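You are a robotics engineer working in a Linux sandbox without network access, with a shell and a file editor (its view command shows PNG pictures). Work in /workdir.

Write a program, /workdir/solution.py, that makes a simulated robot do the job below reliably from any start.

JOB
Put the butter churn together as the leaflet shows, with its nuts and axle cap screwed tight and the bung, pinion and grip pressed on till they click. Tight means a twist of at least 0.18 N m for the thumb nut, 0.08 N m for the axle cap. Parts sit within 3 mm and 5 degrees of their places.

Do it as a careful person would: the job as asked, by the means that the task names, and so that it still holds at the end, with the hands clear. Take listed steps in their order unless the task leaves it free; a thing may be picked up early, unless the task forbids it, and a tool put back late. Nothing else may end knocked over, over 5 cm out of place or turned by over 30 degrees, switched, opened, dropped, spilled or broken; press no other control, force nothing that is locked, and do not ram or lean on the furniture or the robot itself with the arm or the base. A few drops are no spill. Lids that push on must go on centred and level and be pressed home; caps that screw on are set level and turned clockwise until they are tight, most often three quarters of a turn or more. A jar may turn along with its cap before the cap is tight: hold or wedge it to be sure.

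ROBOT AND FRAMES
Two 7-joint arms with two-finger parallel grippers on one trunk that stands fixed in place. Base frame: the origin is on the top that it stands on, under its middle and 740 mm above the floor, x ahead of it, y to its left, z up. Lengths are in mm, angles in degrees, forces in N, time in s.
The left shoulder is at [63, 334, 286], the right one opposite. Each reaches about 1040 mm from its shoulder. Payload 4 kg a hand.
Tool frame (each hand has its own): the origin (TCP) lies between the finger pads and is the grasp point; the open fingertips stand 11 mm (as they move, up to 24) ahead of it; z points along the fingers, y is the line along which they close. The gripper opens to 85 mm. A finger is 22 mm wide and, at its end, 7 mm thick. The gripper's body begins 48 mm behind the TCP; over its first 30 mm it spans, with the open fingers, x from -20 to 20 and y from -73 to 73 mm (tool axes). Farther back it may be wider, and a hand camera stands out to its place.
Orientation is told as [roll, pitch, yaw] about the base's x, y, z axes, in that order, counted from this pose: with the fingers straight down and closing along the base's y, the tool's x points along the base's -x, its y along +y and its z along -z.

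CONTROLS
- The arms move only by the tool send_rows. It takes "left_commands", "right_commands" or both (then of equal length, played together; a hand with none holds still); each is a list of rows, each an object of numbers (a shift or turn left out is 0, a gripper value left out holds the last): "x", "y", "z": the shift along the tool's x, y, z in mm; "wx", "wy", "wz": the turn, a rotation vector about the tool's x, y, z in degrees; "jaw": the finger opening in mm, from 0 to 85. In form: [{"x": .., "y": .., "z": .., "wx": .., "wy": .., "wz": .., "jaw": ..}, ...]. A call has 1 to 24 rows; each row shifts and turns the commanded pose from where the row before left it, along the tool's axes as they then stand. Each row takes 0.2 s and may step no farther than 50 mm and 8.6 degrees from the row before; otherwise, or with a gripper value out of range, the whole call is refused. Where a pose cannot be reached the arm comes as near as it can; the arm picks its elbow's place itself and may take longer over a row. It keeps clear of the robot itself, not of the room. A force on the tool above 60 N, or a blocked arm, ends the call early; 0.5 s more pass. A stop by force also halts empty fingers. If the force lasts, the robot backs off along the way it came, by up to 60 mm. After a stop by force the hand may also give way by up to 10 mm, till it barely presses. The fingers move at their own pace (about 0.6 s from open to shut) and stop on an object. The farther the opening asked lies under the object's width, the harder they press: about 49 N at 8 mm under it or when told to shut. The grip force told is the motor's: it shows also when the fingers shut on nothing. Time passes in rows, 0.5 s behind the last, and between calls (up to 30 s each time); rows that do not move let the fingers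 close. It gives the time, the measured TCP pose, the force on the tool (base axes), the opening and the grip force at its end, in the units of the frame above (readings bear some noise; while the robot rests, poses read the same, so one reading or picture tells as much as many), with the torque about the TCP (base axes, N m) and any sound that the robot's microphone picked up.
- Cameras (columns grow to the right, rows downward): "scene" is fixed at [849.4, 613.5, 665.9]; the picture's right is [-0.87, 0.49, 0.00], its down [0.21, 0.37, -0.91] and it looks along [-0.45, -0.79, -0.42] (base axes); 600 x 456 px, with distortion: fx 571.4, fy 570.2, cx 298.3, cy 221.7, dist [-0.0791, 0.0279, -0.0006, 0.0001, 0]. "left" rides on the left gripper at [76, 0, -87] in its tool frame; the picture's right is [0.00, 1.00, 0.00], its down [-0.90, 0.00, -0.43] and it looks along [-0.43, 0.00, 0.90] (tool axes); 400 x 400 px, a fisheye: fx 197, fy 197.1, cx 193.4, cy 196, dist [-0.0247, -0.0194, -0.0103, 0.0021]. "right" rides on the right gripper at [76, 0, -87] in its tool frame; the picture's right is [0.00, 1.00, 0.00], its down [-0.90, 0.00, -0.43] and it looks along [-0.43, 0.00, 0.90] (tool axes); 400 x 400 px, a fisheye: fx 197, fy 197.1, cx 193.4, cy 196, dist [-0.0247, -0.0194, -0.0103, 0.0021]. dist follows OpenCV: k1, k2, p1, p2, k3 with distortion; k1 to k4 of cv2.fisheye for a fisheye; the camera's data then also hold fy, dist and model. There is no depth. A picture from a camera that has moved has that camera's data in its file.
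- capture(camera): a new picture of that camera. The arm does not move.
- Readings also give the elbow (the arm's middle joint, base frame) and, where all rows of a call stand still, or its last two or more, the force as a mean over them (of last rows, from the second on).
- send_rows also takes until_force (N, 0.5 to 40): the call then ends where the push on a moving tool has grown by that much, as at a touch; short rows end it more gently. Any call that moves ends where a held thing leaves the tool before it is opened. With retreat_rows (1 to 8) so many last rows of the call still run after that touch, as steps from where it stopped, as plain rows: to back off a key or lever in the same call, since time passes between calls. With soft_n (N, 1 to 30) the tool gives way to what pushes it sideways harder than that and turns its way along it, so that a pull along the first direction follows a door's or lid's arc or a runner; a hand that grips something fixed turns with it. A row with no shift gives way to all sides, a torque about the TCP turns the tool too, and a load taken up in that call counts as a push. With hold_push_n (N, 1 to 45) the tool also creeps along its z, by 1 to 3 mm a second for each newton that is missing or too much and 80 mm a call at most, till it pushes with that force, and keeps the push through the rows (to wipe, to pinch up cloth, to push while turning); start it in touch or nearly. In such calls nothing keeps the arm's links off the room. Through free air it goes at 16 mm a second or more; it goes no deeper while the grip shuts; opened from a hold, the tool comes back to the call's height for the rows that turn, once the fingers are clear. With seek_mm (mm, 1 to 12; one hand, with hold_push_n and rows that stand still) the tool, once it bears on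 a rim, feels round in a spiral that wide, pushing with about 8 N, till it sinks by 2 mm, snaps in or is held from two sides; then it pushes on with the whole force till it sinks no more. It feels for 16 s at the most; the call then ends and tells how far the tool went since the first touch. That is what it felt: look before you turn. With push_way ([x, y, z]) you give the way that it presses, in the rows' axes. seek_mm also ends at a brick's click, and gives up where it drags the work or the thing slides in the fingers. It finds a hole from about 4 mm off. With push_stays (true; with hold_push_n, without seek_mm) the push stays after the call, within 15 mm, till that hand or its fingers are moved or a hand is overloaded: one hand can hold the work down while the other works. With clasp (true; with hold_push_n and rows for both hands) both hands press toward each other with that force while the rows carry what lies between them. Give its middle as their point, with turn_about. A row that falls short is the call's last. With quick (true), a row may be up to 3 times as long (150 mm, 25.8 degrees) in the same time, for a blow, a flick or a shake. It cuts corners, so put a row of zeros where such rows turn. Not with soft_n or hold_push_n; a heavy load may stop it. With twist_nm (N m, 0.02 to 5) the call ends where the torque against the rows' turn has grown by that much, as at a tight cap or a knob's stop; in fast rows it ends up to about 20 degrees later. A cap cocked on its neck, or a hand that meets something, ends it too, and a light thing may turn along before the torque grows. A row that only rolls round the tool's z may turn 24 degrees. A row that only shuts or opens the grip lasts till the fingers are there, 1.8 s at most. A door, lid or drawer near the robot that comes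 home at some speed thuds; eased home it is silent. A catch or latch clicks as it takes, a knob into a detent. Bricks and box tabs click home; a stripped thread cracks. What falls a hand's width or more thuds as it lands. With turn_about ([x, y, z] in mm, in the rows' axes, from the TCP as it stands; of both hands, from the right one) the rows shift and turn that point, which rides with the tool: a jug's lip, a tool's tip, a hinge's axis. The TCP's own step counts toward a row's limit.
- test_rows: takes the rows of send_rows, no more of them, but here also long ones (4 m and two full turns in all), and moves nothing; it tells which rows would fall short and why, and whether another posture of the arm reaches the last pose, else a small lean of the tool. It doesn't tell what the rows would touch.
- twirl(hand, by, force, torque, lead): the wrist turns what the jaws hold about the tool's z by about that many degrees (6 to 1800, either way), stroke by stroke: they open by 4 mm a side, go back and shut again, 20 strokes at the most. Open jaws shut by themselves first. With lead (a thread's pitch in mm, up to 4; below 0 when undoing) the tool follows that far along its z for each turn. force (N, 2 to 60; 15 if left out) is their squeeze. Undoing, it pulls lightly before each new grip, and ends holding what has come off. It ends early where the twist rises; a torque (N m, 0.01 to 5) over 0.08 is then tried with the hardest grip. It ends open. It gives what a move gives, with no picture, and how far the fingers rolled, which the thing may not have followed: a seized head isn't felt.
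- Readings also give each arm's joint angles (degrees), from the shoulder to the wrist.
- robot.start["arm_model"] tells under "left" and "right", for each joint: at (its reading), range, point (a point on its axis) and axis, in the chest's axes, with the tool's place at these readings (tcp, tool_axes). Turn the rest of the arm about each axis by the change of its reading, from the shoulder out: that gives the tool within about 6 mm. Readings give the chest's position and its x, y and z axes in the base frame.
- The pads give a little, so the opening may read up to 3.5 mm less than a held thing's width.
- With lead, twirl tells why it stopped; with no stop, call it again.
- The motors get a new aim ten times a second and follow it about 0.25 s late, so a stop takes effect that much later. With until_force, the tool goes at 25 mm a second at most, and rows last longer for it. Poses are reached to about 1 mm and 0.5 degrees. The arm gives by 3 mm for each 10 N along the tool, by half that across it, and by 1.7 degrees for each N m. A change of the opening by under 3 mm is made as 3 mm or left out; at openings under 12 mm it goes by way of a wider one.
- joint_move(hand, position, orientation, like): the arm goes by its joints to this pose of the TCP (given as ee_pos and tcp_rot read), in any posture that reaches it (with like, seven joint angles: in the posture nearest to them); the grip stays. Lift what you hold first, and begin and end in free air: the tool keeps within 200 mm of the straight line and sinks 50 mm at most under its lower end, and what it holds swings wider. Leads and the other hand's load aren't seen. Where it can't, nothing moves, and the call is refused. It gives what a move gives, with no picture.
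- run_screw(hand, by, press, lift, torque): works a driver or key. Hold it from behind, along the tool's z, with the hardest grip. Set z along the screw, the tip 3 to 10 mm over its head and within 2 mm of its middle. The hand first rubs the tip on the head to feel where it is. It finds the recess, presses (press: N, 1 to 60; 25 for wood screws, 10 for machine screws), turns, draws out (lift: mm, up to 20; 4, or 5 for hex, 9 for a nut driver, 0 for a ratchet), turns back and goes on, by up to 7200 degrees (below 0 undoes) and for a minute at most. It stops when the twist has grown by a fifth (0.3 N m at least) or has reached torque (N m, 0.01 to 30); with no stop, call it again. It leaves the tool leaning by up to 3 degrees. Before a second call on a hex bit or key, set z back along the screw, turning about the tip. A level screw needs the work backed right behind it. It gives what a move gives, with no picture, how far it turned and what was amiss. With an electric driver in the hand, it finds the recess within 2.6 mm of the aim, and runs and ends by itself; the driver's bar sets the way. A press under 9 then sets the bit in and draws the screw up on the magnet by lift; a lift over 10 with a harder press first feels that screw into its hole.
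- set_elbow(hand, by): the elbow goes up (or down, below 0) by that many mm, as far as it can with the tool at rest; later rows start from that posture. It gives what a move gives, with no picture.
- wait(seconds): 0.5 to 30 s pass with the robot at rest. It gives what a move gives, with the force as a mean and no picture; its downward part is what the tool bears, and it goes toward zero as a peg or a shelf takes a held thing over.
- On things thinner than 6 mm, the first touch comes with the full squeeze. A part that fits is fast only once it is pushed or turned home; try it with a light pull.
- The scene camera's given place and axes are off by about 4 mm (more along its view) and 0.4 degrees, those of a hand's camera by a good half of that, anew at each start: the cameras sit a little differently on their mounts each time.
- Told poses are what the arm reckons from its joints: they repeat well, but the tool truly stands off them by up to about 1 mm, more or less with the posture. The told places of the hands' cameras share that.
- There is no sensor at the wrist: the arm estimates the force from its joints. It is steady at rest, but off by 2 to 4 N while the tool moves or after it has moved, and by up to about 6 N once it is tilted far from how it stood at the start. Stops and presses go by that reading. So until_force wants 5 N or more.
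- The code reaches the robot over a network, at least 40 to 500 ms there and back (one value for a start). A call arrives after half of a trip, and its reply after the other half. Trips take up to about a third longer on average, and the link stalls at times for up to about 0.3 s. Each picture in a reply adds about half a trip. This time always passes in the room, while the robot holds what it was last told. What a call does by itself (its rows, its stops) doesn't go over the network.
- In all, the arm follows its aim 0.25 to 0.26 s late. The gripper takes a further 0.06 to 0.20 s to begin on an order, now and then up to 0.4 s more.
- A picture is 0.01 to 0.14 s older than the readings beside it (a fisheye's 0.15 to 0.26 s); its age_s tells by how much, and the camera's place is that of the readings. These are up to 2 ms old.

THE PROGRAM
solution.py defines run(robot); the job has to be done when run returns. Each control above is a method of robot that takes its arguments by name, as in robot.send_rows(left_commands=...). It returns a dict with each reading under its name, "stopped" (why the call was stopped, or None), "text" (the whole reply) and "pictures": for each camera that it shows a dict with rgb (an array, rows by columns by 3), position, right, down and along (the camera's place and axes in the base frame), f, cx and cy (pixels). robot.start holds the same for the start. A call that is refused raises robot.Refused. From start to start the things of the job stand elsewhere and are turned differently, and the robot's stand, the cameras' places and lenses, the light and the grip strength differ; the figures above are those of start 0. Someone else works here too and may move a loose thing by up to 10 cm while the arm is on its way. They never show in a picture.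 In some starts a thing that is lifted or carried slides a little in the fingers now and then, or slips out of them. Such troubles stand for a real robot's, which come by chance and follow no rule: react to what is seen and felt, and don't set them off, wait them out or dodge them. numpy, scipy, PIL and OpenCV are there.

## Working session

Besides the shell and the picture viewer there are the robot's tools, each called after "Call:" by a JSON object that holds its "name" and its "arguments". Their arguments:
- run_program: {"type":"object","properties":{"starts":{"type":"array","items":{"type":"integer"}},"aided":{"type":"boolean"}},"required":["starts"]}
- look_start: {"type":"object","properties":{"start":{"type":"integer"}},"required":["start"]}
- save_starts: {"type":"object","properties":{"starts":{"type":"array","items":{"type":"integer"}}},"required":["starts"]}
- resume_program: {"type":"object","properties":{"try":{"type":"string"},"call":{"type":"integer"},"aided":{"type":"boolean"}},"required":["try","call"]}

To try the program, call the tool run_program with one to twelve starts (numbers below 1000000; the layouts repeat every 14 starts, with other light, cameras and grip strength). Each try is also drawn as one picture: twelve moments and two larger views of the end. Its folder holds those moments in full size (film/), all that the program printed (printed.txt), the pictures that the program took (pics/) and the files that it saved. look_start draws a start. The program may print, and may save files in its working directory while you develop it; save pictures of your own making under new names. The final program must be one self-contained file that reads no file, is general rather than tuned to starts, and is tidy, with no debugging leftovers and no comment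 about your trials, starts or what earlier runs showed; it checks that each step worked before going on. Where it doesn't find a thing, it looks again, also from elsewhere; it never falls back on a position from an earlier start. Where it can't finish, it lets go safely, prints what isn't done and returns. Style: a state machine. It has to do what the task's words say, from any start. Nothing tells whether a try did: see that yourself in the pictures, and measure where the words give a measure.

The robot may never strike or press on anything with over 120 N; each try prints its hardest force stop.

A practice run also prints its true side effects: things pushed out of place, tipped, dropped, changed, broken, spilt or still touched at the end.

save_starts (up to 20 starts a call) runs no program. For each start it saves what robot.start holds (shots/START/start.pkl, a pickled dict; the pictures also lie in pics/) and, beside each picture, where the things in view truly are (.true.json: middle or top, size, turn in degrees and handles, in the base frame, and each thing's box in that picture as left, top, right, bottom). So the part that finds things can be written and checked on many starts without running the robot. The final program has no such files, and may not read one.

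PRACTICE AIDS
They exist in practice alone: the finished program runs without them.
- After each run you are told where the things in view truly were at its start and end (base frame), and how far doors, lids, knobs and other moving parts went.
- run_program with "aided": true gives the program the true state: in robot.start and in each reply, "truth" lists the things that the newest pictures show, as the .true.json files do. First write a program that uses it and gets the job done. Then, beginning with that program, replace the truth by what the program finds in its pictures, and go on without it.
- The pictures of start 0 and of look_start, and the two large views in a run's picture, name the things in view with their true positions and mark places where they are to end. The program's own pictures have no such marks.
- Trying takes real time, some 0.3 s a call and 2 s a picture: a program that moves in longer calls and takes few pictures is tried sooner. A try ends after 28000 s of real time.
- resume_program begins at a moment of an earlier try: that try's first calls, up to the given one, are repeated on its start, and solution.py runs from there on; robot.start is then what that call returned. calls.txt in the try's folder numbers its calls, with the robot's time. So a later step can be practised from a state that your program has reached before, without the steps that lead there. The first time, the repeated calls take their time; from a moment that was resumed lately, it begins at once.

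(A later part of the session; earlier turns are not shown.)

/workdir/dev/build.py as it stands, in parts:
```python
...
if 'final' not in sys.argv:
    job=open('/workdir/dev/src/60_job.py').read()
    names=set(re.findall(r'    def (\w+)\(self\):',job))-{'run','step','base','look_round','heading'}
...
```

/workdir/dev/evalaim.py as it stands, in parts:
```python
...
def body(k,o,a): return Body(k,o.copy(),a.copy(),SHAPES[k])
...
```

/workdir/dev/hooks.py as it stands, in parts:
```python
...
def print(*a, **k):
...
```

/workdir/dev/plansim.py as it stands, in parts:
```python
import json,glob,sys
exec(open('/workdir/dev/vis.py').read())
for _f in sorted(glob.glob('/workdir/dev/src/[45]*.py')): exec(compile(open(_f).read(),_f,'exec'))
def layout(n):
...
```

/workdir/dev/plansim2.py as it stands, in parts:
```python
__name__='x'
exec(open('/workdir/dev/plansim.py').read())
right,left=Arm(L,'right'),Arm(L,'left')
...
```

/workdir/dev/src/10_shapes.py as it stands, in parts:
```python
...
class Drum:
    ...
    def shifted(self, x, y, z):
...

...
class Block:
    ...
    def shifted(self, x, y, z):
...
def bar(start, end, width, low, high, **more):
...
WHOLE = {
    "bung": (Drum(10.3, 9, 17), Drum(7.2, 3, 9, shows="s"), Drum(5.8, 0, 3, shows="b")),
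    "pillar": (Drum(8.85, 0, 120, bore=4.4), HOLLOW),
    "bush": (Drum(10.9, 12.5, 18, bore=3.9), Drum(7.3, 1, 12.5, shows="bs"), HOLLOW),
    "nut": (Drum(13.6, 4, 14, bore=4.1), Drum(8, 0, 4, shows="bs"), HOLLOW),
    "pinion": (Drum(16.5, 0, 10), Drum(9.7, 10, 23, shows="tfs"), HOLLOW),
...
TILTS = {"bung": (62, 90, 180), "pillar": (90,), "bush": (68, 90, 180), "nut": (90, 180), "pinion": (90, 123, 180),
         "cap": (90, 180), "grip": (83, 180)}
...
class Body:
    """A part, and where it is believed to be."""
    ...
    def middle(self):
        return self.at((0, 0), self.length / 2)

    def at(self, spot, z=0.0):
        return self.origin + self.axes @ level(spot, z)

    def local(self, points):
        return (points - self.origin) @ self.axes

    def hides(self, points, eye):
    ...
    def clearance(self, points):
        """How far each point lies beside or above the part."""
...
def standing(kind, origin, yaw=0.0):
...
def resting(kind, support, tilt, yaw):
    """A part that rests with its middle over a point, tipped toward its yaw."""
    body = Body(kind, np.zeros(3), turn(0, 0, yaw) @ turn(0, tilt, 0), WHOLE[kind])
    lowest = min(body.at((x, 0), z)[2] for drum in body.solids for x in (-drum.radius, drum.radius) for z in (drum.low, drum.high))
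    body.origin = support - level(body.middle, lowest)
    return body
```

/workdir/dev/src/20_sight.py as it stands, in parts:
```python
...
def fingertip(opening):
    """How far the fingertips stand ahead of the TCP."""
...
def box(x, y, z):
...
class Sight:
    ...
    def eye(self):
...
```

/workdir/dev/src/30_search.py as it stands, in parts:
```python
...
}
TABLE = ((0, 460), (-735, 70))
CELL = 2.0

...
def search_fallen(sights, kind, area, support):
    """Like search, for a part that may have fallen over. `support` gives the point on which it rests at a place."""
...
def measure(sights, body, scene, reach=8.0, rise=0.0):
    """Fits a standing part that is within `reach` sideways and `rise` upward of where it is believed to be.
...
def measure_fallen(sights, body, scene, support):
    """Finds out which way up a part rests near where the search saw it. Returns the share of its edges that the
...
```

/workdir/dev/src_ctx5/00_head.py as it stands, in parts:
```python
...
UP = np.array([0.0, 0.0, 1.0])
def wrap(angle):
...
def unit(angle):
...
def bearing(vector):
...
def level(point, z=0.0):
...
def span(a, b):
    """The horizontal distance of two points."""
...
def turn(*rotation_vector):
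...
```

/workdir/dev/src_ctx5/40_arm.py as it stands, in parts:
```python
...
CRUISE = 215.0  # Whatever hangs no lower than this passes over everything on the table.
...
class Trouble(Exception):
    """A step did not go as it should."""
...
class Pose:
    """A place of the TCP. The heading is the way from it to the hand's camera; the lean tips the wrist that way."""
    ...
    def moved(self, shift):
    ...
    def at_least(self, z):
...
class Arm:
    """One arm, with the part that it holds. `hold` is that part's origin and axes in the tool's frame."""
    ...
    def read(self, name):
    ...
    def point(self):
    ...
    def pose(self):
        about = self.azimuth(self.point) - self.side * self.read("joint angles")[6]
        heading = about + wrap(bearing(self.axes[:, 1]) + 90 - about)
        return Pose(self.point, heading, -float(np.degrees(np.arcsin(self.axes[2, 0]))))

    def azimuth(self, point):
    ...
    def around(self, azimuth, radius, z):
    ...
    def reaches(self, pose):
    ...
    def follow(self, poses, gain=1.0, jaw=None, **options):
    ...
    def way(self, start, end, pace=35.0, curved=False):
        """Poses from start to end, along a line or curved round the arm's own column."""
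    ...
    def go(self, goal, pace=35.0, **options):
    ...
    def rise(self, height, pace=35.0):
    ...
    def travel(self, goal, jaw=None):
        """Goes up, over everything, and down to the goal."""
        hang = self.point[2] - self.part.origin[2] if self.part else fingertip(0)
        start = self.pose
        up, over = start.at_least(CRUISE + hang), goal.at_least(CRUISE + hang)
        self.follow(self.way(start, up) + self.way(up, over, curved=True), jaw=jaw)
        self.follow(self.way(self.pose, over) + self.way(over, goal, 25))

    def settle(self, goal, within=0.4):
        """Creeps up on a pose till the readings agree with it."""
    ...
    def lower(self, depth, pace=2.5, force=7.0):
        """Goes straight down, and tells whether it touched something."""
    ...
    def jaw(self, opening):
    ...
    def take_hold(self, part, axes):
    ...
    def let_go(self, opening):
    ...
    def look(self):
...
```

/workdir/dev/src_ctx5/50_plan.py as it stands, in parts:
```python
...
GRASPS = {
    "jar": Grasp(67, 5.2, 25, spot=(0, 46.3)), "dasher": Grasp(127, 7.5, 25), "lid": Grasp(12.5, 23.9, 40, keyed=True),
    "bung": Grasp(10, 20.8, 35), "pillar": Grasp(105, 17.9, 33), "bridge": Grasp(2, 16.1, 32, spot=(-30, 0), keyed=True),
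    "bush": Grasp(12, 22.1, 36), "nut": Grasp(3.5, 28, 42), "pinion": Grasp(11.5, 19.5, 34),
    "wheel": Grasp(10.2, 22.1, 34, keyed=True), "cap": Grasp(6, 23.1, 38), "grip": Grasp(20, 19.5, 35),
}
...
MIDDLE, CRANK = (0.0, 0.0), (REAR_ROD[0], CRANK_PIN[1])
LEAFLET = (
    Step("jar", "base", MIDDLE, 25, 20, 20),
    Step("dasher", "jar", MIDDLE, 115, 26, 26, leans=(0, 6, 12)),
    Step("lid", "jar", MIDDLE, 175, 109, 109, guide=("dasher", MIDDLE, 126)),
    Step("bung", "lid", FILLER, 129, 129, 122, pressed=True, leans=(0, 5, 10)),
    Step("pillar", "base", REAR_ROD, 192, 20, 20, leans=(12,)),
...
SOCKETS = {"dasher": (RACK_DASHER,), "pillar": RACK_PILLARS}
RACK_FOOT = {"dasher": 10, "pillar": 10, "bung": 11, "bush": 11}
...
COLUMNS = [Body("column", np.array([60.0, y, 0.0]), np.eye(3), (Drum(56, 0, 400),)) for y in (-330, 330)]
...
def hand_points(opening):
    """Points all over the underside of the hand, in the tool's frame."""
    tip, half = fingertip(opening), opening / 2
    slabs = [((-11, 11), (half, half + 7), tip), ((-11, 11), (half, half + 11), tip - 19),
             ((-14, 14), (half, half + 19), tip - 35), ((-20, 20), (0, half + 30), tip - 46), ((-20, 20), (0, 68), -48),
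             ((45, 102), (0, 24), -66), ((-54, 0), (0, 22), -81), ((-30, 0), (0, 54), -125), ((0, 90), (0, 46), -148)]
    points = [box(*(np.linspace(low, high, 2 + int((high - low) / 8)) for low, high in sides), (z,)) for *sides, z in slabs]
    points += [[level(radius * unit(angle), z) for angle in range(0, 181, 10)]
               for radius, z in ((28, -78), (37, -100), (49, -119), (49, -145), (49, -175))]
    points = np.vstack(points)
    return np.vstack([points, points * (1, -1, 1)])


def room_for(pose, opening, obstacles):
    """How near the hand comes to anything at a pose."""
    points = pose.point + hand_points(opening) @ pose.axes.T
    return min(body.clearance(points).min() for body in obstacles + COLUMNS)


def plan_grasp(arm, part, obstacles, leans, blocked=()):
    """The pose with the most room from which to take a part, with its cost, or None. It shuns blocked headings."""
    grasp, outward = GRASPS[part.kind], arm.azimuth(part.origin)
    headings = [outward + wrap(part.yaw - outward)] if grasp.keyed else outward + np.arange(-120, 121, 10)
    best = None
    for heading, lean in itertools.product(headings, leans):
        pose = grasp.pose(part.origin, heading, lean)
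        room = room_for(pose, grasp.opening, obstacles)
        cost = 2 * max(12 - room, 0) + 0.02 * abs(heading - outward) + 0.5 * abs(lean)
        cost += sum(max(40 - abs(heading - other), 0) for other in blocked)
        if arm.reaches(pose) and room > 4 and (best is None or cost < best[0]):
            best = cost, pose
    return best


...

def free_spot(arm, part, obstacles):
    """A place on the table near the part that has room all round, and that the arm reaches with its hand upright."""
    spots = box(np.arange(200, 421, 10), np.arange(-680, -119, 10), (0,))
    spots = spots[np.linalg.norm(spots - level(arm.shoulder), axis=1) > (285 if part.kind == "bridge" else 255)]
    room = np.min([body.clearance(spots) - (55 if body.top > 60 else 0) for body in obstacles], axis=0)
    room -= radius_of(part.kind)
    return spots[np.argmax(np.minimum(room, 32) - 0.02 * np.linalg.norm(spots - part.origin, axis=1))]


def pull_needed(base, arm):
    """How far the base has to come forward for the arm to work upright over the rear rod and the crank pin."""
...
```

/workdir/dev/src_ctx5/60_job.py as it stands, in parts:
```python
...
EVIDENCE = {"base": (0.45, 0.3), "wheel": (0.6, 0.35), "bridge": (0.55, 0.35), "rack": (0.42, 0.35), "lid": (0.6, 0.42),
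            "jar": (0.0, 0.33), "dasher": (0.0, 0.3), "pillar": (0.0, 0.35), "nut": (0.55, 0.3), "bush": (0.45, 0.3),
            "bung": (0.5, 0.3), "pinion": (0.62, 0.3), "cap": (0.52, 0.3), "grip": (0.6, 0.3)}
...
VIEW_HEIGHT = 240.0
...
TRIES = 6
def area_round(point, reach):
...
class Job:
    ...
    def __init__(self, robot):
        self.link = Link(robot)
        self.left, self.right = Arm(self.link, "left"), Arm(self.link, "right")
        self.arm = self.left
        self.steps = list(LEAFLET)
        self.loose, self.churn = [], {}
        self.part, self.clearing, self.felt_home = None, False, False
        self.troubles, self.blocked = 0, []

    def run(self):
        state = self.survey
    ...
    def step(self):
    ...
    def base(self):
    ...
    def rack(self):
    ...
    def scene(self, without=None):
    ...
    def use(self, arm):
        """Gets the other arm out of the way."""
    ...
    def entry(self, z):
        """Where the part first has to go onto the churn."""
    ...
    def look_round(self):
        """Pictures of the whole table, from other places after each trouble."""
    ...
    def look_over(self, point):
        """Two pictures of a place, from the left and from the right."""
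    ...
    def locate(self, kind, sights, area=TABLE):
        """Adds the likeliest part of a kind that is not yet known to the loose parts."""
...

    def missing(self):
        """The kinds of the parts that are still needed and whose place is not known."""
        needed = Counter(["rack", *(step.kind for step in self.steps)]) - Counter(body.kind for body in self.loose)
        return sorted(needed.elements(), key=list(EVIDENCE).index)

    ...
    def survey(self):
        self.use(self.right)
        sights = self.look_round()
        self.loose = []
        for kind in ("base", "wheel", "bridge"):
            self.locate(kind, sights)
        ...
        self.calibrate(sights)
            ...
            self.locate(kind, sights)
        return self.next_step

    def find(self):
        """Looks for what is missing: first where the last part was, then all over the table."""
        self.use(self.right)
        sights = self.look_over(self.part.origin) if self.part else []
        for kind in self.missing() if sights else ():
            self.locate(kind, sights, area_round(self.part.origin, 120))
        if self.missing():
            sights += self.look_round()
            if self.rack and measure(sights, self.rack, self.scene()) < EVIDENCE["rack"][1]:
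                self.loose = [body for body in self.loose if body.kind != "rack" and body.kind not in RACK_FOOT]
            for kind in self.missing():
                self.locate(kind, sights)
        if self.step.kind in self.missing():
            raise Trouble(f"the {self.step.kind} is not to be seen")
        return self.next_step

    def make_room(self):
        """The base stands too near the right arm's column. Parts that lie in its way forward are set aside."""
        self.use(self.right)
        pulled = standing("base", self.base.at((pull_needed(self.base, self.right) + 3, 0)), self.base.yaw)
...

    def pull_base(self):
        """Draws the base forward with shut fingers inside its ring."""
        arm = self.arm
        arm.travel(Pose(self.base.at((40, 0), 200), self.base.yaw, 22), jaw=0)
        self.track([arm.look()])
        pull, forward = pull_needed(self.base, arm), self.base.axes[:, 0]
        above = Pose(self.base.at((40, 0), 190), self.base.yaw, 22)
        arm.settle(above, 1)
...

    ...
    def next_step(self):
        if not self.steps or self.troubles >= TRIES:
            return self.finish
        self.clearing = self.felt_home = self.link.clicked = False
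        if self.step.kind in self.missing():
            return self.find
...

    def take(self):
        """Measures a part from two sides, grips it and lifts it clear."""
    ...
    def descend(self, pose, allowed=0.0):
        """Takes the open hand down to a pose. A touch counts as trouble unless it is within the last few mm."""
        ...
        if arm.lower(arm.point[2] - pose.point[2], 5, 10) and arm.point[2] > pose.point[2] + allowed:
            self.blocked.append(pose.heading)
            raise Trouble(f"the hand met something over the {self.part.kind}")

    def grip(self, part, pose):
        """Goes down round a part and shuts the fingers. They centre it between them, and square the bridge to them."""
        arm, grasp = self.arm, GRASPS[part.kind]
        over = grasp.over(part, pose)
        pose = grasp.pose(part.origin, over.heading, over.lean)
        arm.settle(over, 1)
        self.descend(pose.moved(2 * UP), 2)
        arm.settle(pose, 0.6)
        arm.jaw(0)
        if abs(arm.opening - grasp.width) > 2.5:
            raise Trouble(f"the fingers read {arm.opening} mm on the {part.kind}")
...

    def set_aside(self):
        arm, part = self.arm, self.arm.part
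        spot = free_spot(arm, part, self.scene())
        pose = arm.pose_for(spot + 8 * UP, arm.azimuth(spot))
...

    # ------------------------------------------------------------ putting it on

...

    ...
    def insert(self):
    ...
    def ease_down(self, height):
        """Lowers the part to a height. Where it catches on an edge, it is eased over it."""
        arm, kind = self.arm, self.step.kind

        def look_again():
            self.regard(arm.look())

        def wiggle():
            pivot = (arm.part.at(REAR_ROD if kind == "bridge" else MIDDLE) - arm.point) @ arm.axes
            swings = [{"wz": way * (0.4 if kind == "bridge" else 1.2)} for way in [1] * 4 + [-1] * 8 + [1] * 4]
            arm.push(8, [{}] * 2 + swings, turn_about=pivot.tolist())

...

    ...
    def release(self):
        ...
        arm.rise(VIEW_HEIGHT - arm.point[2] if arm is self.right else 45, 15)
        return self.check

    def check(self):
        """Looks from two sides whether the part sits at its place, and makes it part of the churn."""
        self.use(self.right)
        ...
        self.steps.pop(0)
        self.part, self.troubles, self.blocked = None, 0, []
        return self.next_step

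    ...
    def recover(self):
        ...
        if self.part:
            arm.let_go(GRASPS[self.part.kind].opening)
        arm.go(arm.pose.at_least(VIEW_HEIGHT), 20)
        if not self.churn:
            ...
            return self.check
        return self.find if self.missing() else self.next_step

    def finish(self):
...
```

```bash
cd /workdir && cat > /tmp/e.py <<'E'
import sys; sys.path.insert(0,'/workdir/dev'); from sub import sub
sub('10_shapes.py','''    lowest = min(body.at((x, 0), z)[2] for drum in body.solids for x in (-drum.radius, drum.radius) for z in (drum.low, drum.high))
    body.origin = support - level(body.middle, lowest)
''','''    body.origin = support - level(body.middle, body.lowest)
''')
sub('10_shapes.py','''        return self.at((0, 0), self.length / 2)
''','''        return self.at((0, 0), self.length / 2)

    @property
    def lowest(self):
        """The height of the lowest point of a round part."""
        return min(self.at((0, 0), z)[2] - drum.radius * np.sin(np.radians(self.tilt))
                   for drum in self.solids for z in (drum.low, drum.high))
''')
sub('40_arm.py','''        return Pose(self.point, heading, -float(np.degrees(np.arcsin(self.axes[2, 0]))))''','''        return Pose(self.point, heading, bearing(-self.axes[2, ::-2]))''')
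sub('40_arm.py','''        """Goes up, over everything, and down to the goal."""
        hang = self.point[2] - self.part.origin[2] if self.part else fingertip(0)
        start = self.pose
        up, over = start.at_least(CRUISE + hang), goal.at_least(CRUISE + hang)
        self.follow(self.way(start, up) + self.way(up, over, curved=True), jaw=jaw)
''','''        """Goes up, over everything, and down to the goal. A hand that leans far travels upright."""
        hang = max(fingertip(0), np.linalg.norm(self.hold[0]) if self.part else 0)
        start = self.pose
        up, over = start.at_least(CRUISE + hang), goal.at_least(CRUISE + hang)
        stops = [up, over]
        if max(abs(up.lean), abs(over.lean)) > 30:
            stops[1:1] = replace(up, lean=0), replace(over, lean=0)
        legs = [pose for leg in zip(stops, stops[1:]) for pose in self.way(*leg, curved=True)]
        self.follow(self.way(start, up) + legs, jaw=jaw)
''')
sub('50_plan.py','''(49, -145), (49, -175))]''','''(49, -145), (49, -175),
                                 (49, -215), (55, -255), (70, -300))]''')
sub('50_plan.py','''        cost = 2 * max(12 - room, 0) + 0.02 * abs(heading - outward) + 0.5 * abs(lean)
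        cost += sum(max(40 - abs(heading - other), 0) for other in blocked)
''','''        cost = 2 * max(12 - room, 0) + 0.02 * abs(heading - outward) + 0.5 * abs(lean) + likeness(pose, blocked)
''')
sub('50_plan.py','''def plan_grasp(arm, part, obstacles, leans, blocked=()):
    """The pose with the most room from which to take a part, with its cost, or None. It shuns blocked headings."""''','''def likeness(pose, others):
    return sum(max(40 - abs(pose.heading - other.heading) - span(pose.point, other.point), 0) for other in others)


def plan_grasp(arm, part, obstacles, leans, blocked=()):
    """The pose with the most room from which to take a part, with its cost, or None. It shuns blocked poses."""''')
sub('50_plan.py','''def free_spot(arm, part, obstacles):
    """A place on the table near the part that has room all round, and that the arm reaches with its hand upright."""''','''def free_spots(arm, part, obstacles):
    """Places on the table that the arm reaches with its hand upright. The near ones with room all round come first."""''')
sub('50_plan.py','''    return spots[np.argmax(np.minimum(room, 32) - 0.02 * np.linalg.norm(spots - part.origin, axis=1))]''','''    return spots[np.argsort(0.02 * np.linalg.norm(spots - part.origin, axis=1) - np.minimum(room, 32))]''')
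open('/workdir/dev/src/55_fallen.py','w').write('''# ---------------------------------------------------------------- turning up what has fallen over

LEANS_AT_TABLE = (-55, -40, -20, -10, 0, 10, 20, 35)
# Beyond these fences stand things that the program does not measure.
FENCES = [Body("fence", np.zeros(3), np.eye(3), (bar(*ends, 400, 0, height),))
          for ends, height in ((((-210, -900), (-210, 400)), 350), (((-400, 200), (700, 200)), 170))]


def waist(part):
    """Where a fallen part is gripped."""
    widest = part.solids[0]
    return part.at(MIDDLE, 95 if part.kind == "pillar" else (widest.low + widest.high) / 2)


def pinch(part, heading, lean, swing):
    """The pose with the part's waist well between the pads, and the fingertips clear of what it rests on. As far as
    can be, they also stay clear of the table once the lean has changed by the swing."""
    aside, deep = box(np.arange(-9, 10), np.arange(0, 9), (0,)).T[:2]
    merit = np.minimum(deep, 11 - abs(aside))
    for change, weight in ((0, 3), (swing, 0.25)):
        cos, sin, _ = unit(lean + change)
        height = waist(resting(part.kind, np.zeros(3), part.tilt - abs(change), 0))[2]
        merit = merit - weight * np.maximum(11 * abs(sin) - aside * sin + deep * cos + 1.2 - height, 0)
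    best, pose = np.argmax(merit), Pose(waist(part), heading, lean)
    return pose.moved(-pose.axes @ (aside[best], 0, fingertip(2 * part.solids[0].radius) - deep[best]))


def pinch_opening(part):
    return 2 * part.solids[0].radius + 14


def within_reach(arm, pose):
    """Whether the arm can come straight down to a pose."""
    return all(arm.reaches(pose.at_least(z)) for z in (0, 60, 120, 180, 240))


def plan_pinch(arm, part, obstacles, blocked):
    """The pose in which to grip a fallen part and the lean at which to set it down, or None. The hand turns it up
    by a right angle at most, about the line along which it closes. Without room for that, it only moves it."""
    views = [part]
    if part.kind == "pillar":
        views.append(replace(part, origin=part.at(MIDDLE, part.length), axes=part.axes @ turn(180, 0, 0)))
    elif part.tilt > 179:
        views = [replace(part, axes=turn(0, 0, yaw) @ part.axes) for yaw in range(0, 360, 15)]
    least, most = (-90, 55) if part.kind == "pillar" else (LEANS_AT_TABLE[0], LEANS_AT_TABLE[-1])
    obstacles = [body for body in obstacles if body.top > waist(part)[2] - 10 or part.lowest < 5] + FENCES
    outward, best = arm.azimuth(part.middle), None
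    for view, side, lean in itertools.product(views, (-1, 1), LEANS_AT_TABLE):
        swing = side * round(view.tilt if view.tilt < 110 else 90)
        swing *= least <= lean + swing <= most
        pose = pinch(view, outward + wrap(view.yaw + 90 + 90 * side - outward), lean, swing)
        if within_reach(arm, pose):
            room = room_for(pose, pinch_opening(part), obstacles)
            cost = 3 * max(12 - room, 0) + 0.05 * abs(lean) + 25 * (not swing) + likeness(pose, blocked)
            if room > 2 and (best is None or cost < best[0]):
                best = cost, pose, lean + swing
    return best and best[1:]


def plan_set_down(arm, lean, obstacles):
    """The pose that sets the held part down at a lean, where the hand has room to turn it further."""
    def touching(spot, heading):
        axes = Pose(spot, heading, lean).axes
        held = replace(arm.part, origin=axes @ arm.hold[0], axes=axes @ arm.hold[1])
        lowest = min(held.lowest, (hand_points(arm.width) @ axes[2]).min())
        return Pose(spot - level(held.middle, lowest), heading, lean)

    best = None
    for spot, roll in itertools.product(free_spots(arm, arm.part, obstacles)[:450:3], (-90, 90, -60, 60)):
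        heading = arm.azimuth(spot) + roll
        poses = [Pose(spot + 8 * UP, heading, other) for other in (LEANS_AT_TABLE[0], 0, LEANS_AT_TABLE[-1])]
        poses = [touching(spot, heading)] + [pose.moved(-fingertip(0) * pose.axes[:, 2]) for pose in poses]
        if all(within_reach(arm, pose) for pose in poses):
            room = min(room_for(pose, pinch_opening(arm.part), obstacles + FENCES) for pose in poses)
            if best is None or room > best[0]:
                best = room, poses[0]
            if room > 18:
                break
    return best[1]
''')
# ---- job
sub('60_job.py','''        self.troubles, self.blocked = 0, []

    def run''','''        self.troubles = self.turnings = 0
        self.blocked, self.dismissed, self.final_lean = [], [], 0.0

    def run''')
sub('60_job.py','''    def missing(self):''','''    def support(self, point):
        """The point of the table or the rack that is under a point."""
        on_rack = self.rack and self.rack.clearance(level(point)[None])[0] < 0
        return level(point, 10.5 if on_rack else 0)

    def locate_fallen(self, kind, sights):
        """The likeliest part of a kind that is not yet known, whichever way up it is, or None."""
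        found = [(score, body) for score, body in search_fallen(sights, kind, OWN_TABLE, self.support)
                 if score > 0.35 and all(span(body.middle, point) > 15 for point in self.dismissed)
                 and all(other.clearance(self.support(body.middle)[None] + 14 * UP)[0] > 4 for other in self.scene())]
        found = [(score, *measure_fallen(sights, body, self.scene(), self.support)) for score, body in found[:6]]
        return max(found, key=lambda entry: entry[0] + 2 * entry[1])[2] if found else None

    def missing(self):''')
sub('30_search.py','''TABLE = ((0, 460), (-735, 70))
''','''TABLE, OWN_TABLE = ((0, 460), (-735, 70)), ((0, 476), (-745, -15))
''')
s=open('/workdir/dev/src/60_job.py').read()
a=s.index('    def find(self):'); b=s.index('    def make_room')
s=s[:a]+'''    def find(self):
        """Looks for what is missing, where the last part was and all over the table. It may have fallen over."""
        self.use(self.right)
        kind = self.step.kind
        sights = (self.look_over(self.part.origin) if self.part else []) + self.look_round()
        if self.rack and measure(sights, self.rack, self.scene()) < EVIDENCE["rack"][1]:
            self.loose = [body for body in self.loose if body.kind != "rack" and body.kind not in RACK_FOOT]
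        for other in self.missing():
            if other != kind or kind in SOCKETS or kind not in TILTS:
                self.locate(other, sights)
        found = kind in TILTS and kind in self.missing() and self.locate_fallen(kind, sights)
        if found:
            self.part = found
            return self.inspect
        if all(part.kind != kind for part in self.loose):
            raise Trouble(f"the {kind} is not to be seen")
        return self.choose

'''+s[b:]
a=s.index('    # ------------------------------------------------------------ putting it on')
s=s[:a]+'''    # ------------------------------------------------------------ a part that may have fallen over

    def inspect(self):
        """Looks closely, from three sides, which way up a part is."""
        arm, kind, middle, sights = self.arm, self.step.kind, self.part.middle, []
        outward = arm.azimuth(middle)
        for heading in sorted(outward + np.array([-70, 0, 70]), key=lambda heading: abs(heading - arm.pose.heading)):
            above = Pose(arm.around(outward, max(span(middle, arm.shoulder), 140), VIEW_HEIGHT), heading)
            poses = [above.moved(UP * (z - VIEW_HEIGHT)) for z in np.arange(2 * middle[2] + 60, VIEW_HEIGHT, 15)]
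            arm.travel(above, jaw=60)
            self.descend(next((pose for pose in poses if within_reach(arm, pose) and room_for(pose, 60, self.scene() + FENCES) > 18), above))
            sights.append(arm.look())
        score, part = search_fallen(sights, kind, area_round(middle, 20), self.support)[0]
        shown, self.part = measure_fallen(sights, part, self.scene(), self.support)
        if score < 0.35 or shown < 0.3:
            self.dismissed.append(middle)
            raise Trouble(f"what was seen at {middle.round()} is no {kind}")
        if self.part.tilt > 1:
            return self.pick_up
        self.loose.append(standing(kind, self.part.origin))
        return self.next_step

    def pick_up(self):
        """Grips a fallen part by its waist."""
        arm, part = self.arm, self.part
        self.turnings += 1
        plan = self.turnings <= TRIES and plan_pinch(arm, part, self.scene(), self.blocked)
        if not plan:
            raise Trouble(f"the {part.kind} has fallen over and cannot be stood up")
        pose, self.final_lean = plan
        arm.travel(pose.at_least(VIEW_HEIGHT), jaw=pinch_opening(part))
        self.descend(pose.moved(35 * UP))
        self.grip_at(pose, pose.moved(35 * UP))
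        if arm.opening < 10:
            raise Trouble(f"the fingers missed the {part.kind}")
        across = arm.axes[:, 1]
        part.origin = part.origin + across * ((arm.point - waist(part)) @ across)
        arm.take_hold(part, arm.axes)
        arm.rise(25, 8)
        return self.stand_up

    def stand_up(self):
        """Turns the fallen part and sets it down in the open."""
        arm, part = self.arm, self.arm.part
        pose = plan_set_down(arm, self.final_lean, self.scene())
        arm.travel(pose.at_least(VIEW_HEIGHT))
        self.descend(pose.moved(8 * UP))
        arm.settle(pose.moved(8 * UP), 0.6)
        arm.lower(12, 1.5, 6)
        arm.let_go(pinch_opening(part))
        arm.rise(45, 10)
        return self.inspect

'''+s[a:]
open('/workdir/dev/src/60_job.py','w').write(s)
sub('60_job.py','''        if self.step.kind in self.missing():
            return self.find
        if self.step.kind == "jar"''','''        return self.find if self.step.kind in self.missing() else self.choose

    def choose(self):
        """Picks the part that is easiest to take. One that cannot be held as the step needs is first set aside."""
        if self.step.kind == "jar"''')
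sub('60_job.py','self.blocked.append(pose.heading)','self.blocked.append(pose)')
sub('60_job.py','''    def grip(self, part, pose):
        """Goes down round a part and shuts the fingers. They centre it between them, and square the bridge to them."""
        arm, grasp = self.arm, GRASPS[part.kind]
        over = grasp.over(part, pose)
        pose = grasp.pose(part.origin, over.heading, over.lean)
        arm.settle(over, 1)
        self.descend(pose.moved(2 * UP), 2)
        arm.settle(pose, 0.6)
        arm.jaw(0)
''','''    def grip_at(self, pose, over):
        """Goes down from over a part and shuts the fingers."""
        self.arm.settle(over, 1)
        self.descend(pose.moved(2 * UP), 2)
        self.arm.settle(pose, 0.6)
        self.arm.jaw(0)

    def grip(self, part, pose):
        """Grips a standing part. The fingers centre it between them, and square the bridge to them."""
        arm, grasp = self.arm, GRASPS[part.kind]
        over = grasp.over(part, pose)
        self.grip_at(grasp.pose(part.origin, over.heading, over.lean), over)
''')
sub('60_job.py','spot = free_spot(arm, part, self.scene())','spot = free_spots(arm, part, self.scene())[0]')
sub('60_job.py','''        self.part, self.troubles, self.blocked = None, 0, []
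''','''        self.part, self.troubles, self.turnings, self.blocked, self.dismissed = None, 0, 0, [], []
''')
sub('60_job.py','''        arm = self.arm
        if arm.part and self.troubles < TRIES:
''','''        arm = self.arm
        if arm.part and arm.part.solids is WHOLE.get(arm.part.kind):
            return self.stand_up
        if arm.part and self.troubles < TRIES:
''')
sub('60_job.py','''            arm.let_go(GRASPS[self.part.kind].opening)
        arm.go(arm.pose.at_least''','''            arm.let_go(max(arm.opening, GRASPS[self.part.kind].opening))
        arm.go(arm.pose.at_least''')
sub('60_job.py','''        return self.find if self.missing() else self.next_step
''','''        return self.next_step
''')
E
python3 /tmp/e.py; python3 dev/build.py; cat dev/plansim.py | head -40; grep -n "free_spot" dev/*.py
```

```text
1689 lines ['aim', 'carry', 'check', 'choose', 'find', 'finish', 'insert', 'inspect', 'make_room', 'next_step', 'pick_up', 'press', 'press_on_top', 'pull_base', 'recover', 'regrip', 'release', 'screw', 'set_aside', 'stand_up', 'survey', 'take', 'thread_jar']
import json,glob,sys
exec(open('/workdir/dev/vis.py').read())
for _f in sorted(glob.glob('/workdir/dev/src/[45]*.py')): exec(compile(open(_f).read(),_f,'exec'))
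def layout(n):
    things={}
    for f in glob.glob(f'/workdir/shots/{n}/pics/*.true.json'):
        d=json.load(open(f))
        for t in [v for v in d.values() if isinstance(v,list)][0]:
            things[(t['name'],tuple(t['centre']))]=t
    return true_bodies(things.values())
class L: readings={}
if __name__=='__main__':
  right,left=Arm(L,'right'),Arm(L,'left')
  for n in range(14):
    out=[]
    for dy in (-8,0,8):
        bs=layout(n); base=[b for b in bs if b.kind=='base'][0]; loose=[b for b in bs if b is not base]
        pull=pull_needed(base,right)
        if pull>2: base=standing('base',base.at((pull+2,0)),base.yaw+dy)
        elif dy: continue
        msg=[]
        for st in LEAFLET:
            arm=left if st.kind=='jar' else right
            parts=[p for p in loose if p.kind==st.kind]
            if not parts: msg.append('no '+st.kind); continue
            plans=[(plan_grasp(arm,p,[b for b in loose if b is not p]+[base],st.leans),p) for p in parts]
            plans=[(a[0],a[1],p) for a,p in plans if a]
            if plans:
                c,pose,p=min(plans,key=lambda e:e[0]); room=room_for(pose,GRASPS[p.kind].opening,[b for b in loose if b is not p]+[base])
                if room<8: msg.append(f'{p.kind} room {room:.0f}')
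            else:
                p=parts[0]; a=plan_grasp(arm,p,[b for b in loose if b is not p]+[base],(0,8,14,20,26,32))
                msg.append(f'{p.kind} ASIDE lean {a[1].lean} room {room_for(a[1],GRASPS[p.kind].opening,[b for b in loose if b is not p]+[base]):.0f}' if a else f'{p.kind} NONE {base.local(p.origin).round()}')
            loose.remove(p)
            base.solids+=tuple(s.shifted(*st.spot,st.home) for s in p.solids) if st.onto=='base' or st.spot==MIDDLE else ()
        out.append(f'[{dy}] '+'; '.join(msg))
    print(n,'n',len(bs),'pull',pull,' | '.join(out))
dev/plansim2.py:13:                spot=free_spot(right,p,loose+[base]); loose.append(standing(p.kind,spot,right.azimuth(spot)))
```

```bash
cd /workdir && cat > /tmp/e.py <<'E'
import sys; sys.path.insert(0,'/workdir/dev'); from sub import sub
sub('40_arm.py','''bearing(-self.axes[2, ::-2]))''','''float(np.degrees(np.arctan2(-self.axes[2, 0], -self.axes[2, 2]))))''')
sub('50_plan.py','''def room_for(pose, opening, obstacles):
    """How near the hand comes to anything at a pose."""
    points = pose.point + hand_points(opening) @ pose.axes.T
    return min(body.clearance(points).min() for body in obstacles + COLUMNS)
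''','''def gaps(pose, opening, obstacles):
    """How near the hand comes to each thing at a pose."""
    points = pose.point + hand_points(opening) @ pose.axes.T
    return np.array([body.clearance(points).min() for body in obstacles + COLUMNS])


def room_for(pose, opening, obstacles):
    return gaps(pose, opening, obstacles).min()
''')
sub('55_fallen.py','''    obstacles = [body for body in obstacles if body.top > waist(part)[2] - 10 or part.lowest < 5] + FENCES
''','')
sub('55_fallen.py','''            room = room_for(pose, pinch_opening(part), obstacles)
            cost = 3 * max(12 - room, 0) + 0.05 * abs(lean) + 25 * (not swing) + likeness(pose, blocked)
            if room > 2 and (best is None or cost < best[0]):
                best = cost, pose, lean + swing
''','''            rooms = gaps(pose, pinch_opening(part), obstacles + FENCES)
            cost = 3 * np.maximum(12 - rooms, 0).sum() + 0.05 * abs(lean) + 25 * (not swing) + likeness(pose, blocked)
            if rooms.min() > 1.5 and (best is None or cost < best[0]):
                best = cost, view, pose, lean + swing
''')
sub('55_fallen.py','''    """The pose in which to grip a fallen part and the lean at which to set it down, or None. The hand turns it up
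    by a right angle at most, about the line along which it closes. Without room for that, it only moves it."""''',
'''    """The fallen part, the pose in which to grip it and the lean at which to set it down, or None. The hand turns it
    up by about a right angle at most, round the line along which it closes. Without room for that, it only moves it."""''')
sub('60_job.py','''        arm, part = self.arm, self.part
        self.turnings += 1
        plan = self.turnings <= TRIES and plan_pinch(arm, part, self.scene(), self.blocked)
        if not plan:
            raise Trouble(f"the {part.kind} has fallen over and cannot be stood up")
        pose, self.final_lean = plan
''','''        arm, kind = self.arm, self.step.kind
        self.turnings += 1
        plan = self.turnings <= TRIES and plan_pinch(arm, self.part, self.scene(), self.blocked)
        if not plan:
            self.dismissed.append(self.part.middle)
            raise Trouble(f"the {kind} has fallen over and cannot be stood up")
        part, pose, self.final_lean = plan
        self.part = part
''')
sub('60_job.py','''missed the {part.kind}")''','''missed the {kind}")''')
sub('60_job.py','''        if not self.steps or self.troubles >= TRIES:
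            return self.finish
        self.clearing = self.felt_home = self.link.clicked = False
        return self.find''','''        if not self.steps:
            return self.finish
        return self.find''')
sub('60_job.py','''first set aside."""
        if self.step.kind == "jar"''','''first set aside."""
        self.clearing = self.felt_home = self.link.clicked = False
        if self.troubles >= TRIES:
            return self.finish
        if self.step.kind == "jar"''')
sub('60_job.py','''            return self.check
        return self.next_step

    def finish''','''            return self.check
        return self.find if self.missing() else self.next_step

    def finish''')
E
python3 /tmp/e.py; python3 dev/build.py >/dev/null; sed -i 's/free_spot(right,p,loose+\[base\])/free_spots(right,p,loose+[base])[0]/' dev/plansim2.py; python3 dev/plansim.py
cat > dev/fallsim.py <<'E'
__name__='x'; exec(open('/workdir/dev/plansim.py').read())
import random,time
rnd=random.Random(int(sys.argv[1])); right=Arm(L,'right')
class Fake(Arm): pass
res=Counter()
for n in range(14):
    bs=layout(n); base=[b for b in bs if b.kind=='base'][0]; loose=[b for b in bs if b is not base]
    pull=pull_needed(base,right)
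    if pull>2: base=standing('base',base.at((pull+2,0)),base.yaw)
    for st in LEAFLET:
        p=[p for p in loose if p.kind==st.kind][0]; loose.remove(p); sc=loose+[base]
        if st.kind in TILTS and rnd.random()<0.4:
            rack=[b for b in sc if b.kind=='rack'][0]
            for _ in range(200):
                c=level(p.origin)+(level(base.origin-p.origin))*rnd.random()*0.5+np.array([rnd.gauss(0,30),rnd.gauss(0,30),0]); c[2]=10.5 if rack.clearance(c[None])[0]<0 else 0
                b=resting(st.kind,c,rnd.choice(TILTS[st.kind]),rnd.uniform(0,360))
                pts=np.array([b.at(MIDDLE,z) for z in np.linspace(0,b.length,9)]); pts[:,2]=c[2]+1
                if c[0]<460 and all(o.clearance(pts).min()>b.solids[0].radius or o.kind=='rack' and c[2] for o in sc+COLUMNS): break
            msg=f'{n} {st.kind} t{b.tilt:.0f} at {b.middle.round()} r{span(b.middle,right.shoulder):.0f}:'; t0=time.time(); ok='loop'
            for k in range(5):
                plan=plan_pinch(right,b,sc,[])
                if not plan: ok='NONE'; break
                v,pose,lean=plan; right.part=v; right.width=2*v.solids[0].radius; right.hold=((v.origin-pose.point)@pose.axes,pose.axes.T@v.axes)
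                down=plan_set_down(right,lean,sc); nb=replace(v,origin=down.point+down.axes@right.hold[0],axes=down.axes@right.hold[1])
                msg+=f' [{pose.lean}>{lean} room {room_for(pose,pinch_opening(v),sc):.0f}/{room_for(down,pinch_opening(v),sc+FENCES):.0f} to {nb.middle[:2].round()} gap {nb.lowest:.0f}]'
                tilt=min((0,*TILTS[st.kind]),key=lambda t:abs(t-nb.tilt))
                if tilt==0 or nb.tilt<35: ok='ok'; break
                b=resting(st.kind,level(nb.middle),tilt,bearing(nb.axes[:,2]))
            res[ok]+=1; print(msg,ok,f'{time.time()-t0:.0f}s',flush=True)
        base.solids+=tuple(s.shifted(*st.spot,st.home) for s in p.solids) if st.onto=='base' or st.spot==MIDDLE else ()
print(res)
E
time python3 dev/fallsim.py 1
```

```text
0 n 17 pull 17 [-8] bung room 5 | [0] bung room 5 | [8] bung room 5
1 n 17 pull 27 [-8] bung room 4; nut room 8 | [0] bung room 4; nut room 5 | [8] bung room 4; nut ASIDE lean 8 room 12; wheel room 6
2 n 17 pull 23 [-8] bung room 4; pinion ASIDE lean 8 room 11; wheel ASIDE lean 8 room 25 | [0] bung room 4; pinion room 7; wheel ASIDE lean 8 room 16 | [8] bung room 4; wheel ASIDE lean 8 room 9
3 n 17 pull 11 [-8] bung room 4; pinion ASIDE lean 20 room 11 | [0] bung room 4; pinion ASIDE lean 14 room 10 | [8] bung room 4; pinion ASIDE lean 14 room 20
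4 n 17 pull 26 [-8] bung room 4; wheel ASIDE lean 8 room 17 | [0] bung room 4; wheel ASIDE lean 8 room 11 | [8] bung room 4; wheel ASIDE lean 8 room 7
5 n 17 pull 23 [-8] bung room 4; nut NONE [74. 50.  0.] | [0] bung room 4; nut NONE [81. 39.  0.] | [8] bung room 4; nut ASIDE lean 14 room 4
6 n 17 pull 33 [-8] bung room 4 | [0] bung room 4 | [8] bung room 4; wheel room 5
7 n 17 pull 24 [-8] bung room 4 | [0] bung room 4; wheel room 7 | [8] bung room 4; wheel ASIDE lean 14 room 14
8 n 17 pull 39 [-8] bung room 4; nut NONE [66. 68.  0.] | [0] bung room 4; nut NONE [75. 58.  0.] | [8] bung room 4; nut NONE [82. 47.  0.]
9 n 17 pull 23 [-8] bung room 4; nut room 5; pinion NONE [77. 76.  0.] | [0] bung room 4; nut room 5; pinion ASIDE lean 14 room 8 | [8] bung room 4; nut room 5; pinion ASIDE lean 14 room 13
10 n 17 pull 4 [-8] bung room 4 | [0] bung room 4 | [8] bung room 4; wheel room 8
11 n 17 pull 13 [-8] bung room 4 | [0] bung room 4 | [8] bung room 4; nut room 8
12 n 17 pull 23 [-8] bung room 4; pinion ASIDE lean 14 room 13; wheel ASIDE lean 14 room 23; cap room 5 | [0] bung room 4; nut room 5; pinion ASIDE lean 14 room 15; wheel ASIDE lean 14 room 14; cap room 5 | [8] bung room 4; nut ASIDE lean 14 room 13; pinion room 7; wheel ASIDE lean 14 room 6; cap ASIDE lean 8 room 13
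13 n 17 pull 21 [-8] bung room 4; pinion room 4 | [0] bung room 4 | [8] bung room 4
0 bung t90 at [ 187. -553.   21.] r257: [35>-55 room 3/20 to [ 320. -670.] gap 3] ok 0s
0 pillar t90 at [ 182. -545.   19.] r248: [-10>-10 room 16/32 to [ 400. -580.] gap -0] [0>-90 room 31/47 to [ 400. -600.] gap 0] ok 1s
0 pillar t90 at [ 173. -557.   19.] r253: [0>-90 room 15/21 to [ 310. -680.] gap -0] ok 0s
0 bush t68 at [ 126. -648.   20.] r325: [20>-48 room 3/27 to [ 260. -670.] gap 0] ok 0s
0 pinion t180 at [ 335. -338.   12.] r276: [35>-55 room 8/21 to [ 420. -430.] gap 0] [35>-55 room 19/32 to [ 420. -500.] gap 6] ok 1s
1 pillar t90 at [ 110. -618.   19.] r292: [20>-70 room 5/31 to [ 290. -570.] gap -0] ok 3s
1 pillar t90 at [  91. -603.   19.] r274: [0>-90 room 4/31 to [ 260. -610.] gap -0] ok 3s
1 pinion t123 at [ 376. -402.   14.] r324: [10>10 room 13/65 to [ 370. -570.] gap -0] [35>-55 room 39/27 to [ 360. -580.] gap -0] ok 0s
2 bung t180 at [ 146. -564.   19.] r249: [35>-55 room 3/23 to [ 390. -640.] gap 7] [35>-55 room 20/25 to [ 400. -630.] gap 3] ok 1s
2 nut t180 at [ 384. -423.    7.] r337: [35>-55 room 29/24 to [ 420. -470.] gap 3] [35>-55 room 37/29 to [ 420. -480.] gap 5] ok 1s
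3 bung t180 at [ 220. -518.    8.] r247: [35>-55 room 12/20 to [ 370. -600.] gap 7] [35>-55 room 20/20 to [ 370. -600.] gap 3] ok 1s
3 bush t180 at [ 135. -535.    9.] r218: [35>-55 room 16/37 to [ 250. -610.] gap 5] [35>-55 room 30/28 to [ 260. -600.] gap 1] ok 1s
3 pinion t90 at [ 353. -292.   17.] r295: [-20>-20 room 3/51 to [ 420. -410.] gap 0] [35>-55 room 37/37 to [ 420. -410.] gap 6] ok 0s
4 bung t62 at [ 162. -529.    9.] r224: [-10>-10 room 32/21 to [ 400. -490.] gap 0] [10>-52 room 21/21 to [ 420. -490.] gap 0] ok 8s
4 pillar t90 at [ 110. -635.   19.] r309: [0>-90 room 4/31 to [ 420. -490.] gap 0] ok 4s
4 pillar t90 at [  85. -569.   19.] r240: [0>-90 room 4/31 to [ 420. -490.] gap 0] ok 4s
4 nut t180 at [ 302. -581.    7.] r349: [35>-55 room 82/41 to [ 300. -580.] gap 3] [35>-55 room 26/41 to [ 290. -580.] gap 5] ok 1s
4 nut t90 at [ 346. -439.   14.] r306: [35>-55 room 4/20 to [ 420. -450.] gap 5] ok 0s
4 pinion t90 at [ 370. -343.   17.] r311: [0>0 room 31/40 to [ 420. -320.] gap 0] [35>-55 room 40/34 to [ 420. -400.] gap 6] ok 0s
4 cap t180 at [ 386. -222.    9.] r343: [35>-55 room 37/21 to [ 420. -300.] gap 4] [35>-55 room 62/25 to [ 420. -290.] gap 6] ok 1s
5 pillar t90 at [  54. -725.   19.] r395: [0>-90 room 4/65 to [ 350. -660.] gap 0] ok 0s
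5 nut t90 at [ 337. -343.   14.] r277: NONE 0s
5 pinion t90 at [ 380. -382.   17.] r324: [0>0 room 15/52 to [ 420. -500.] gap 0] [35>-55 room 37/41 to [ 420. -500.] gap 6] ok 0s
6 pillar t90 at [ 147. -584.   19.] r268: [10>-80 room 4/38 to [ 300. -580.] gap -0] ok 4s
6 bush t90 at [ 178. -646.   11.] r338: [-55>35 room 6/21 to [ 250. -670.] gap 0] ok 0s
6 cap t180 at [ 390. -321.    9.] r331: [35>-55 room 21/20 to [ 420. -390.] gap 4] [35>-55 room 50/20 to [ 420. -380.] gap 6] ok 1s
6 grip t180 at [ 404. -260.   20.] r351: [35>-55 room 70/42 to [ 410. -260.] gap 6] [35>-48 room 53/48 to [ 420. -280.] gap 0] ok 1s
7 pillar t90 at [ 186. -537.    9.] r243: [0>-90 room 45/26 to [ 220. -680.] gap 0] ok 4s
7 pillar t90 at [ 185. -531.    9.] r237: [0>-90 room 28/26 to [ 220. -680.] gap -0] ok 4s
7 pillar t90 at [  77. -570.   19.] r241: [0>-90 room 4/26 to [ 230. -660.] gap 0] ok 3s
7 bush t90 at [ 147. -590.   11.] r274: [-55>35 room 4/19 to [ 240. -680.] gap 0] ok 1s
7 nut t180 at [ 315. -538.    7.] r329: [35>-55 room 47/41 to [ 310. -570.] gap 3] [35>-55 room 31/24 to [ 310. -580.] gap 5] ok 0s
7 pinion t90 at [ 344. -349.   17.] r285: NONE 0s
7 cap t180 at [ 378. -272.    9.] r324: [35>-55 room 41/20 to [ 420. -340.] gap 4] [35>-55 room 37/27 to [ 420. -350.] gap 6] ok 1s
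7 grip t180 at [ 343. -190.   20.] r316: [35>-55 room 81/43 to [ 410. -260.] gap 6] [35>-48 room 55/49 to [ 420. -280.] gap 0] ok 2s
8 bung t62 at [ 208. -512.    9.] r235: [10>-52 room 12/24 to [ 420. -530.] gap 0] ok 0s
8 pillar t90 at [ 191. -533.   19.] r242: [35>-55 room 3/69 to [ 390. -630.] gap 0] ok 0s
8 pillar t90 at [ 159. -553.   19.] r244: [20>-70 room 3/65 to [ 420. -550.] gap 0] ok 0s
8 bush t90 at [ 181. -549.   21.] r250: [35>-55 room 3/36 to [ 260. -650.] gap 1] ok 1s
8 nut t180 at [ 364. -292.    7.] r306: [35>-55 room 11/47 to [ 350. -530.] gap 3] [35>-55 room 36/47 to [ 350. -540.] gap 5] ok 1s
8 cap t90 at [ 313. -234.   12.] r270: NONE 0s
9 bung t62 at [ 123. -569.   20.] r247: NONE 0s
9 pinion t90 at [ 385. -378.   17.] r329: [35>-55 room 48/36 to [ 420. -360.] gap 6] ok 0s
10 pillar t90 at [ 168. -502.    9.] r203: [10>-80 room 27/69 to [ 360. -650.] gap 0] ok 0s
10 nut t180 at [ 266. -497.    7.] r266: [35>-55 room 12/39 to [ 290. -570.] gap 3] [35>-55 room 25/41 to [ 290. -570.] gap 5] ok 1s
10 pinion t123 at [ 337. -329.   14.] r277: NONE 0s
11 pillar t90 at [ 119. -564.   19.] r241: [10>10 room 3/36 to [ 400. -600.] gap 0] [0>-90 room 39/54 to [ 410. -610.] gap 0] ok 1s
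11 pillar t90 at [  86. -573.   19.] r245: [35>-55 room 3/69 to [ 400. -600.] gap 0] ok 1s
11 pillar t90 at [  92. -615.   19.] r287: [-55>35 room 3/71 to [ 400. -600.] gap 0] ok 1s
11 nut t180 at [ 385. -532.    7.] r383: [35>-55 room 25/20 to [ 410. -530.] gap 3] [35>-55 room 48/20 to [ 410. -520.] gap 5] ok 1s
11 pinion t180 at [ 403. -350.   12.] r344: [35>-55 room 31/28 to [ 420. -400.] gap 0] [35>-55 room 37/30 to [ 420. -400.] gap 6] ok 1s
12 bung t180 at [ 192. -577.    8.] r280: [-55>35 room 10/22 to [ 420. -610.] gap 3] [35>-55 room 22/19 to [ 420. -610.] gap 3] ok 1s
12 pillar t90 at [ 202. -508.    9.] r228: [-20>-20 room 6/22 to [ 420. -600.] gap 0] [0>-90 room 21/46 to [ 420. -610.] gap 0] ok 1s
12 grip t83 at [ 365. -279.    9.] r309: [0>0 room 27/47 to [ 410. -280.] gap 0] [35>-48 room 40/44 to [ 410. -260.] gap 0] ok 0s
13 bung t90 at [ 110. -569.   21.] r244: [-40>-40 room 4/22 to [ 350. -610.] gap 0] [35>-55 room 18/24 to [ 350. -610.] gap 3] ok 0s
13 pillar t90 at [ 151. -538.    9.] r227: [0>-90 room 19/34 to [ 370. -610.] gap 0] ok 0s
13 bush t180 at [ 155. -597.    9.] r284: [35>-55 room 16/19 to [ 220. -680.] gap 5] [35>-55 room 25/20 to [ 240. -670.] gap 1] ok 1s
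13 nut t180 at [ 348. -441.    7.] r308: [35>-55 room 16/26 to [ 420. -440.] gap 3] [35>-55 room 32/24 to [ 420. -450.] gap 5] ok 1s
13 pinion t180 at [ 341. -381.   12.] r285: [35>-55 room 12/39 to [ 420. -410.] gap 0] [35>-55 room 37/37 to [ 420. -410.] gap 6] ok 1s
Counter({'ok': 54, 'NONE': 5})
real	1m0.855s
user	1m0.707s
sys	0m0.048s
```

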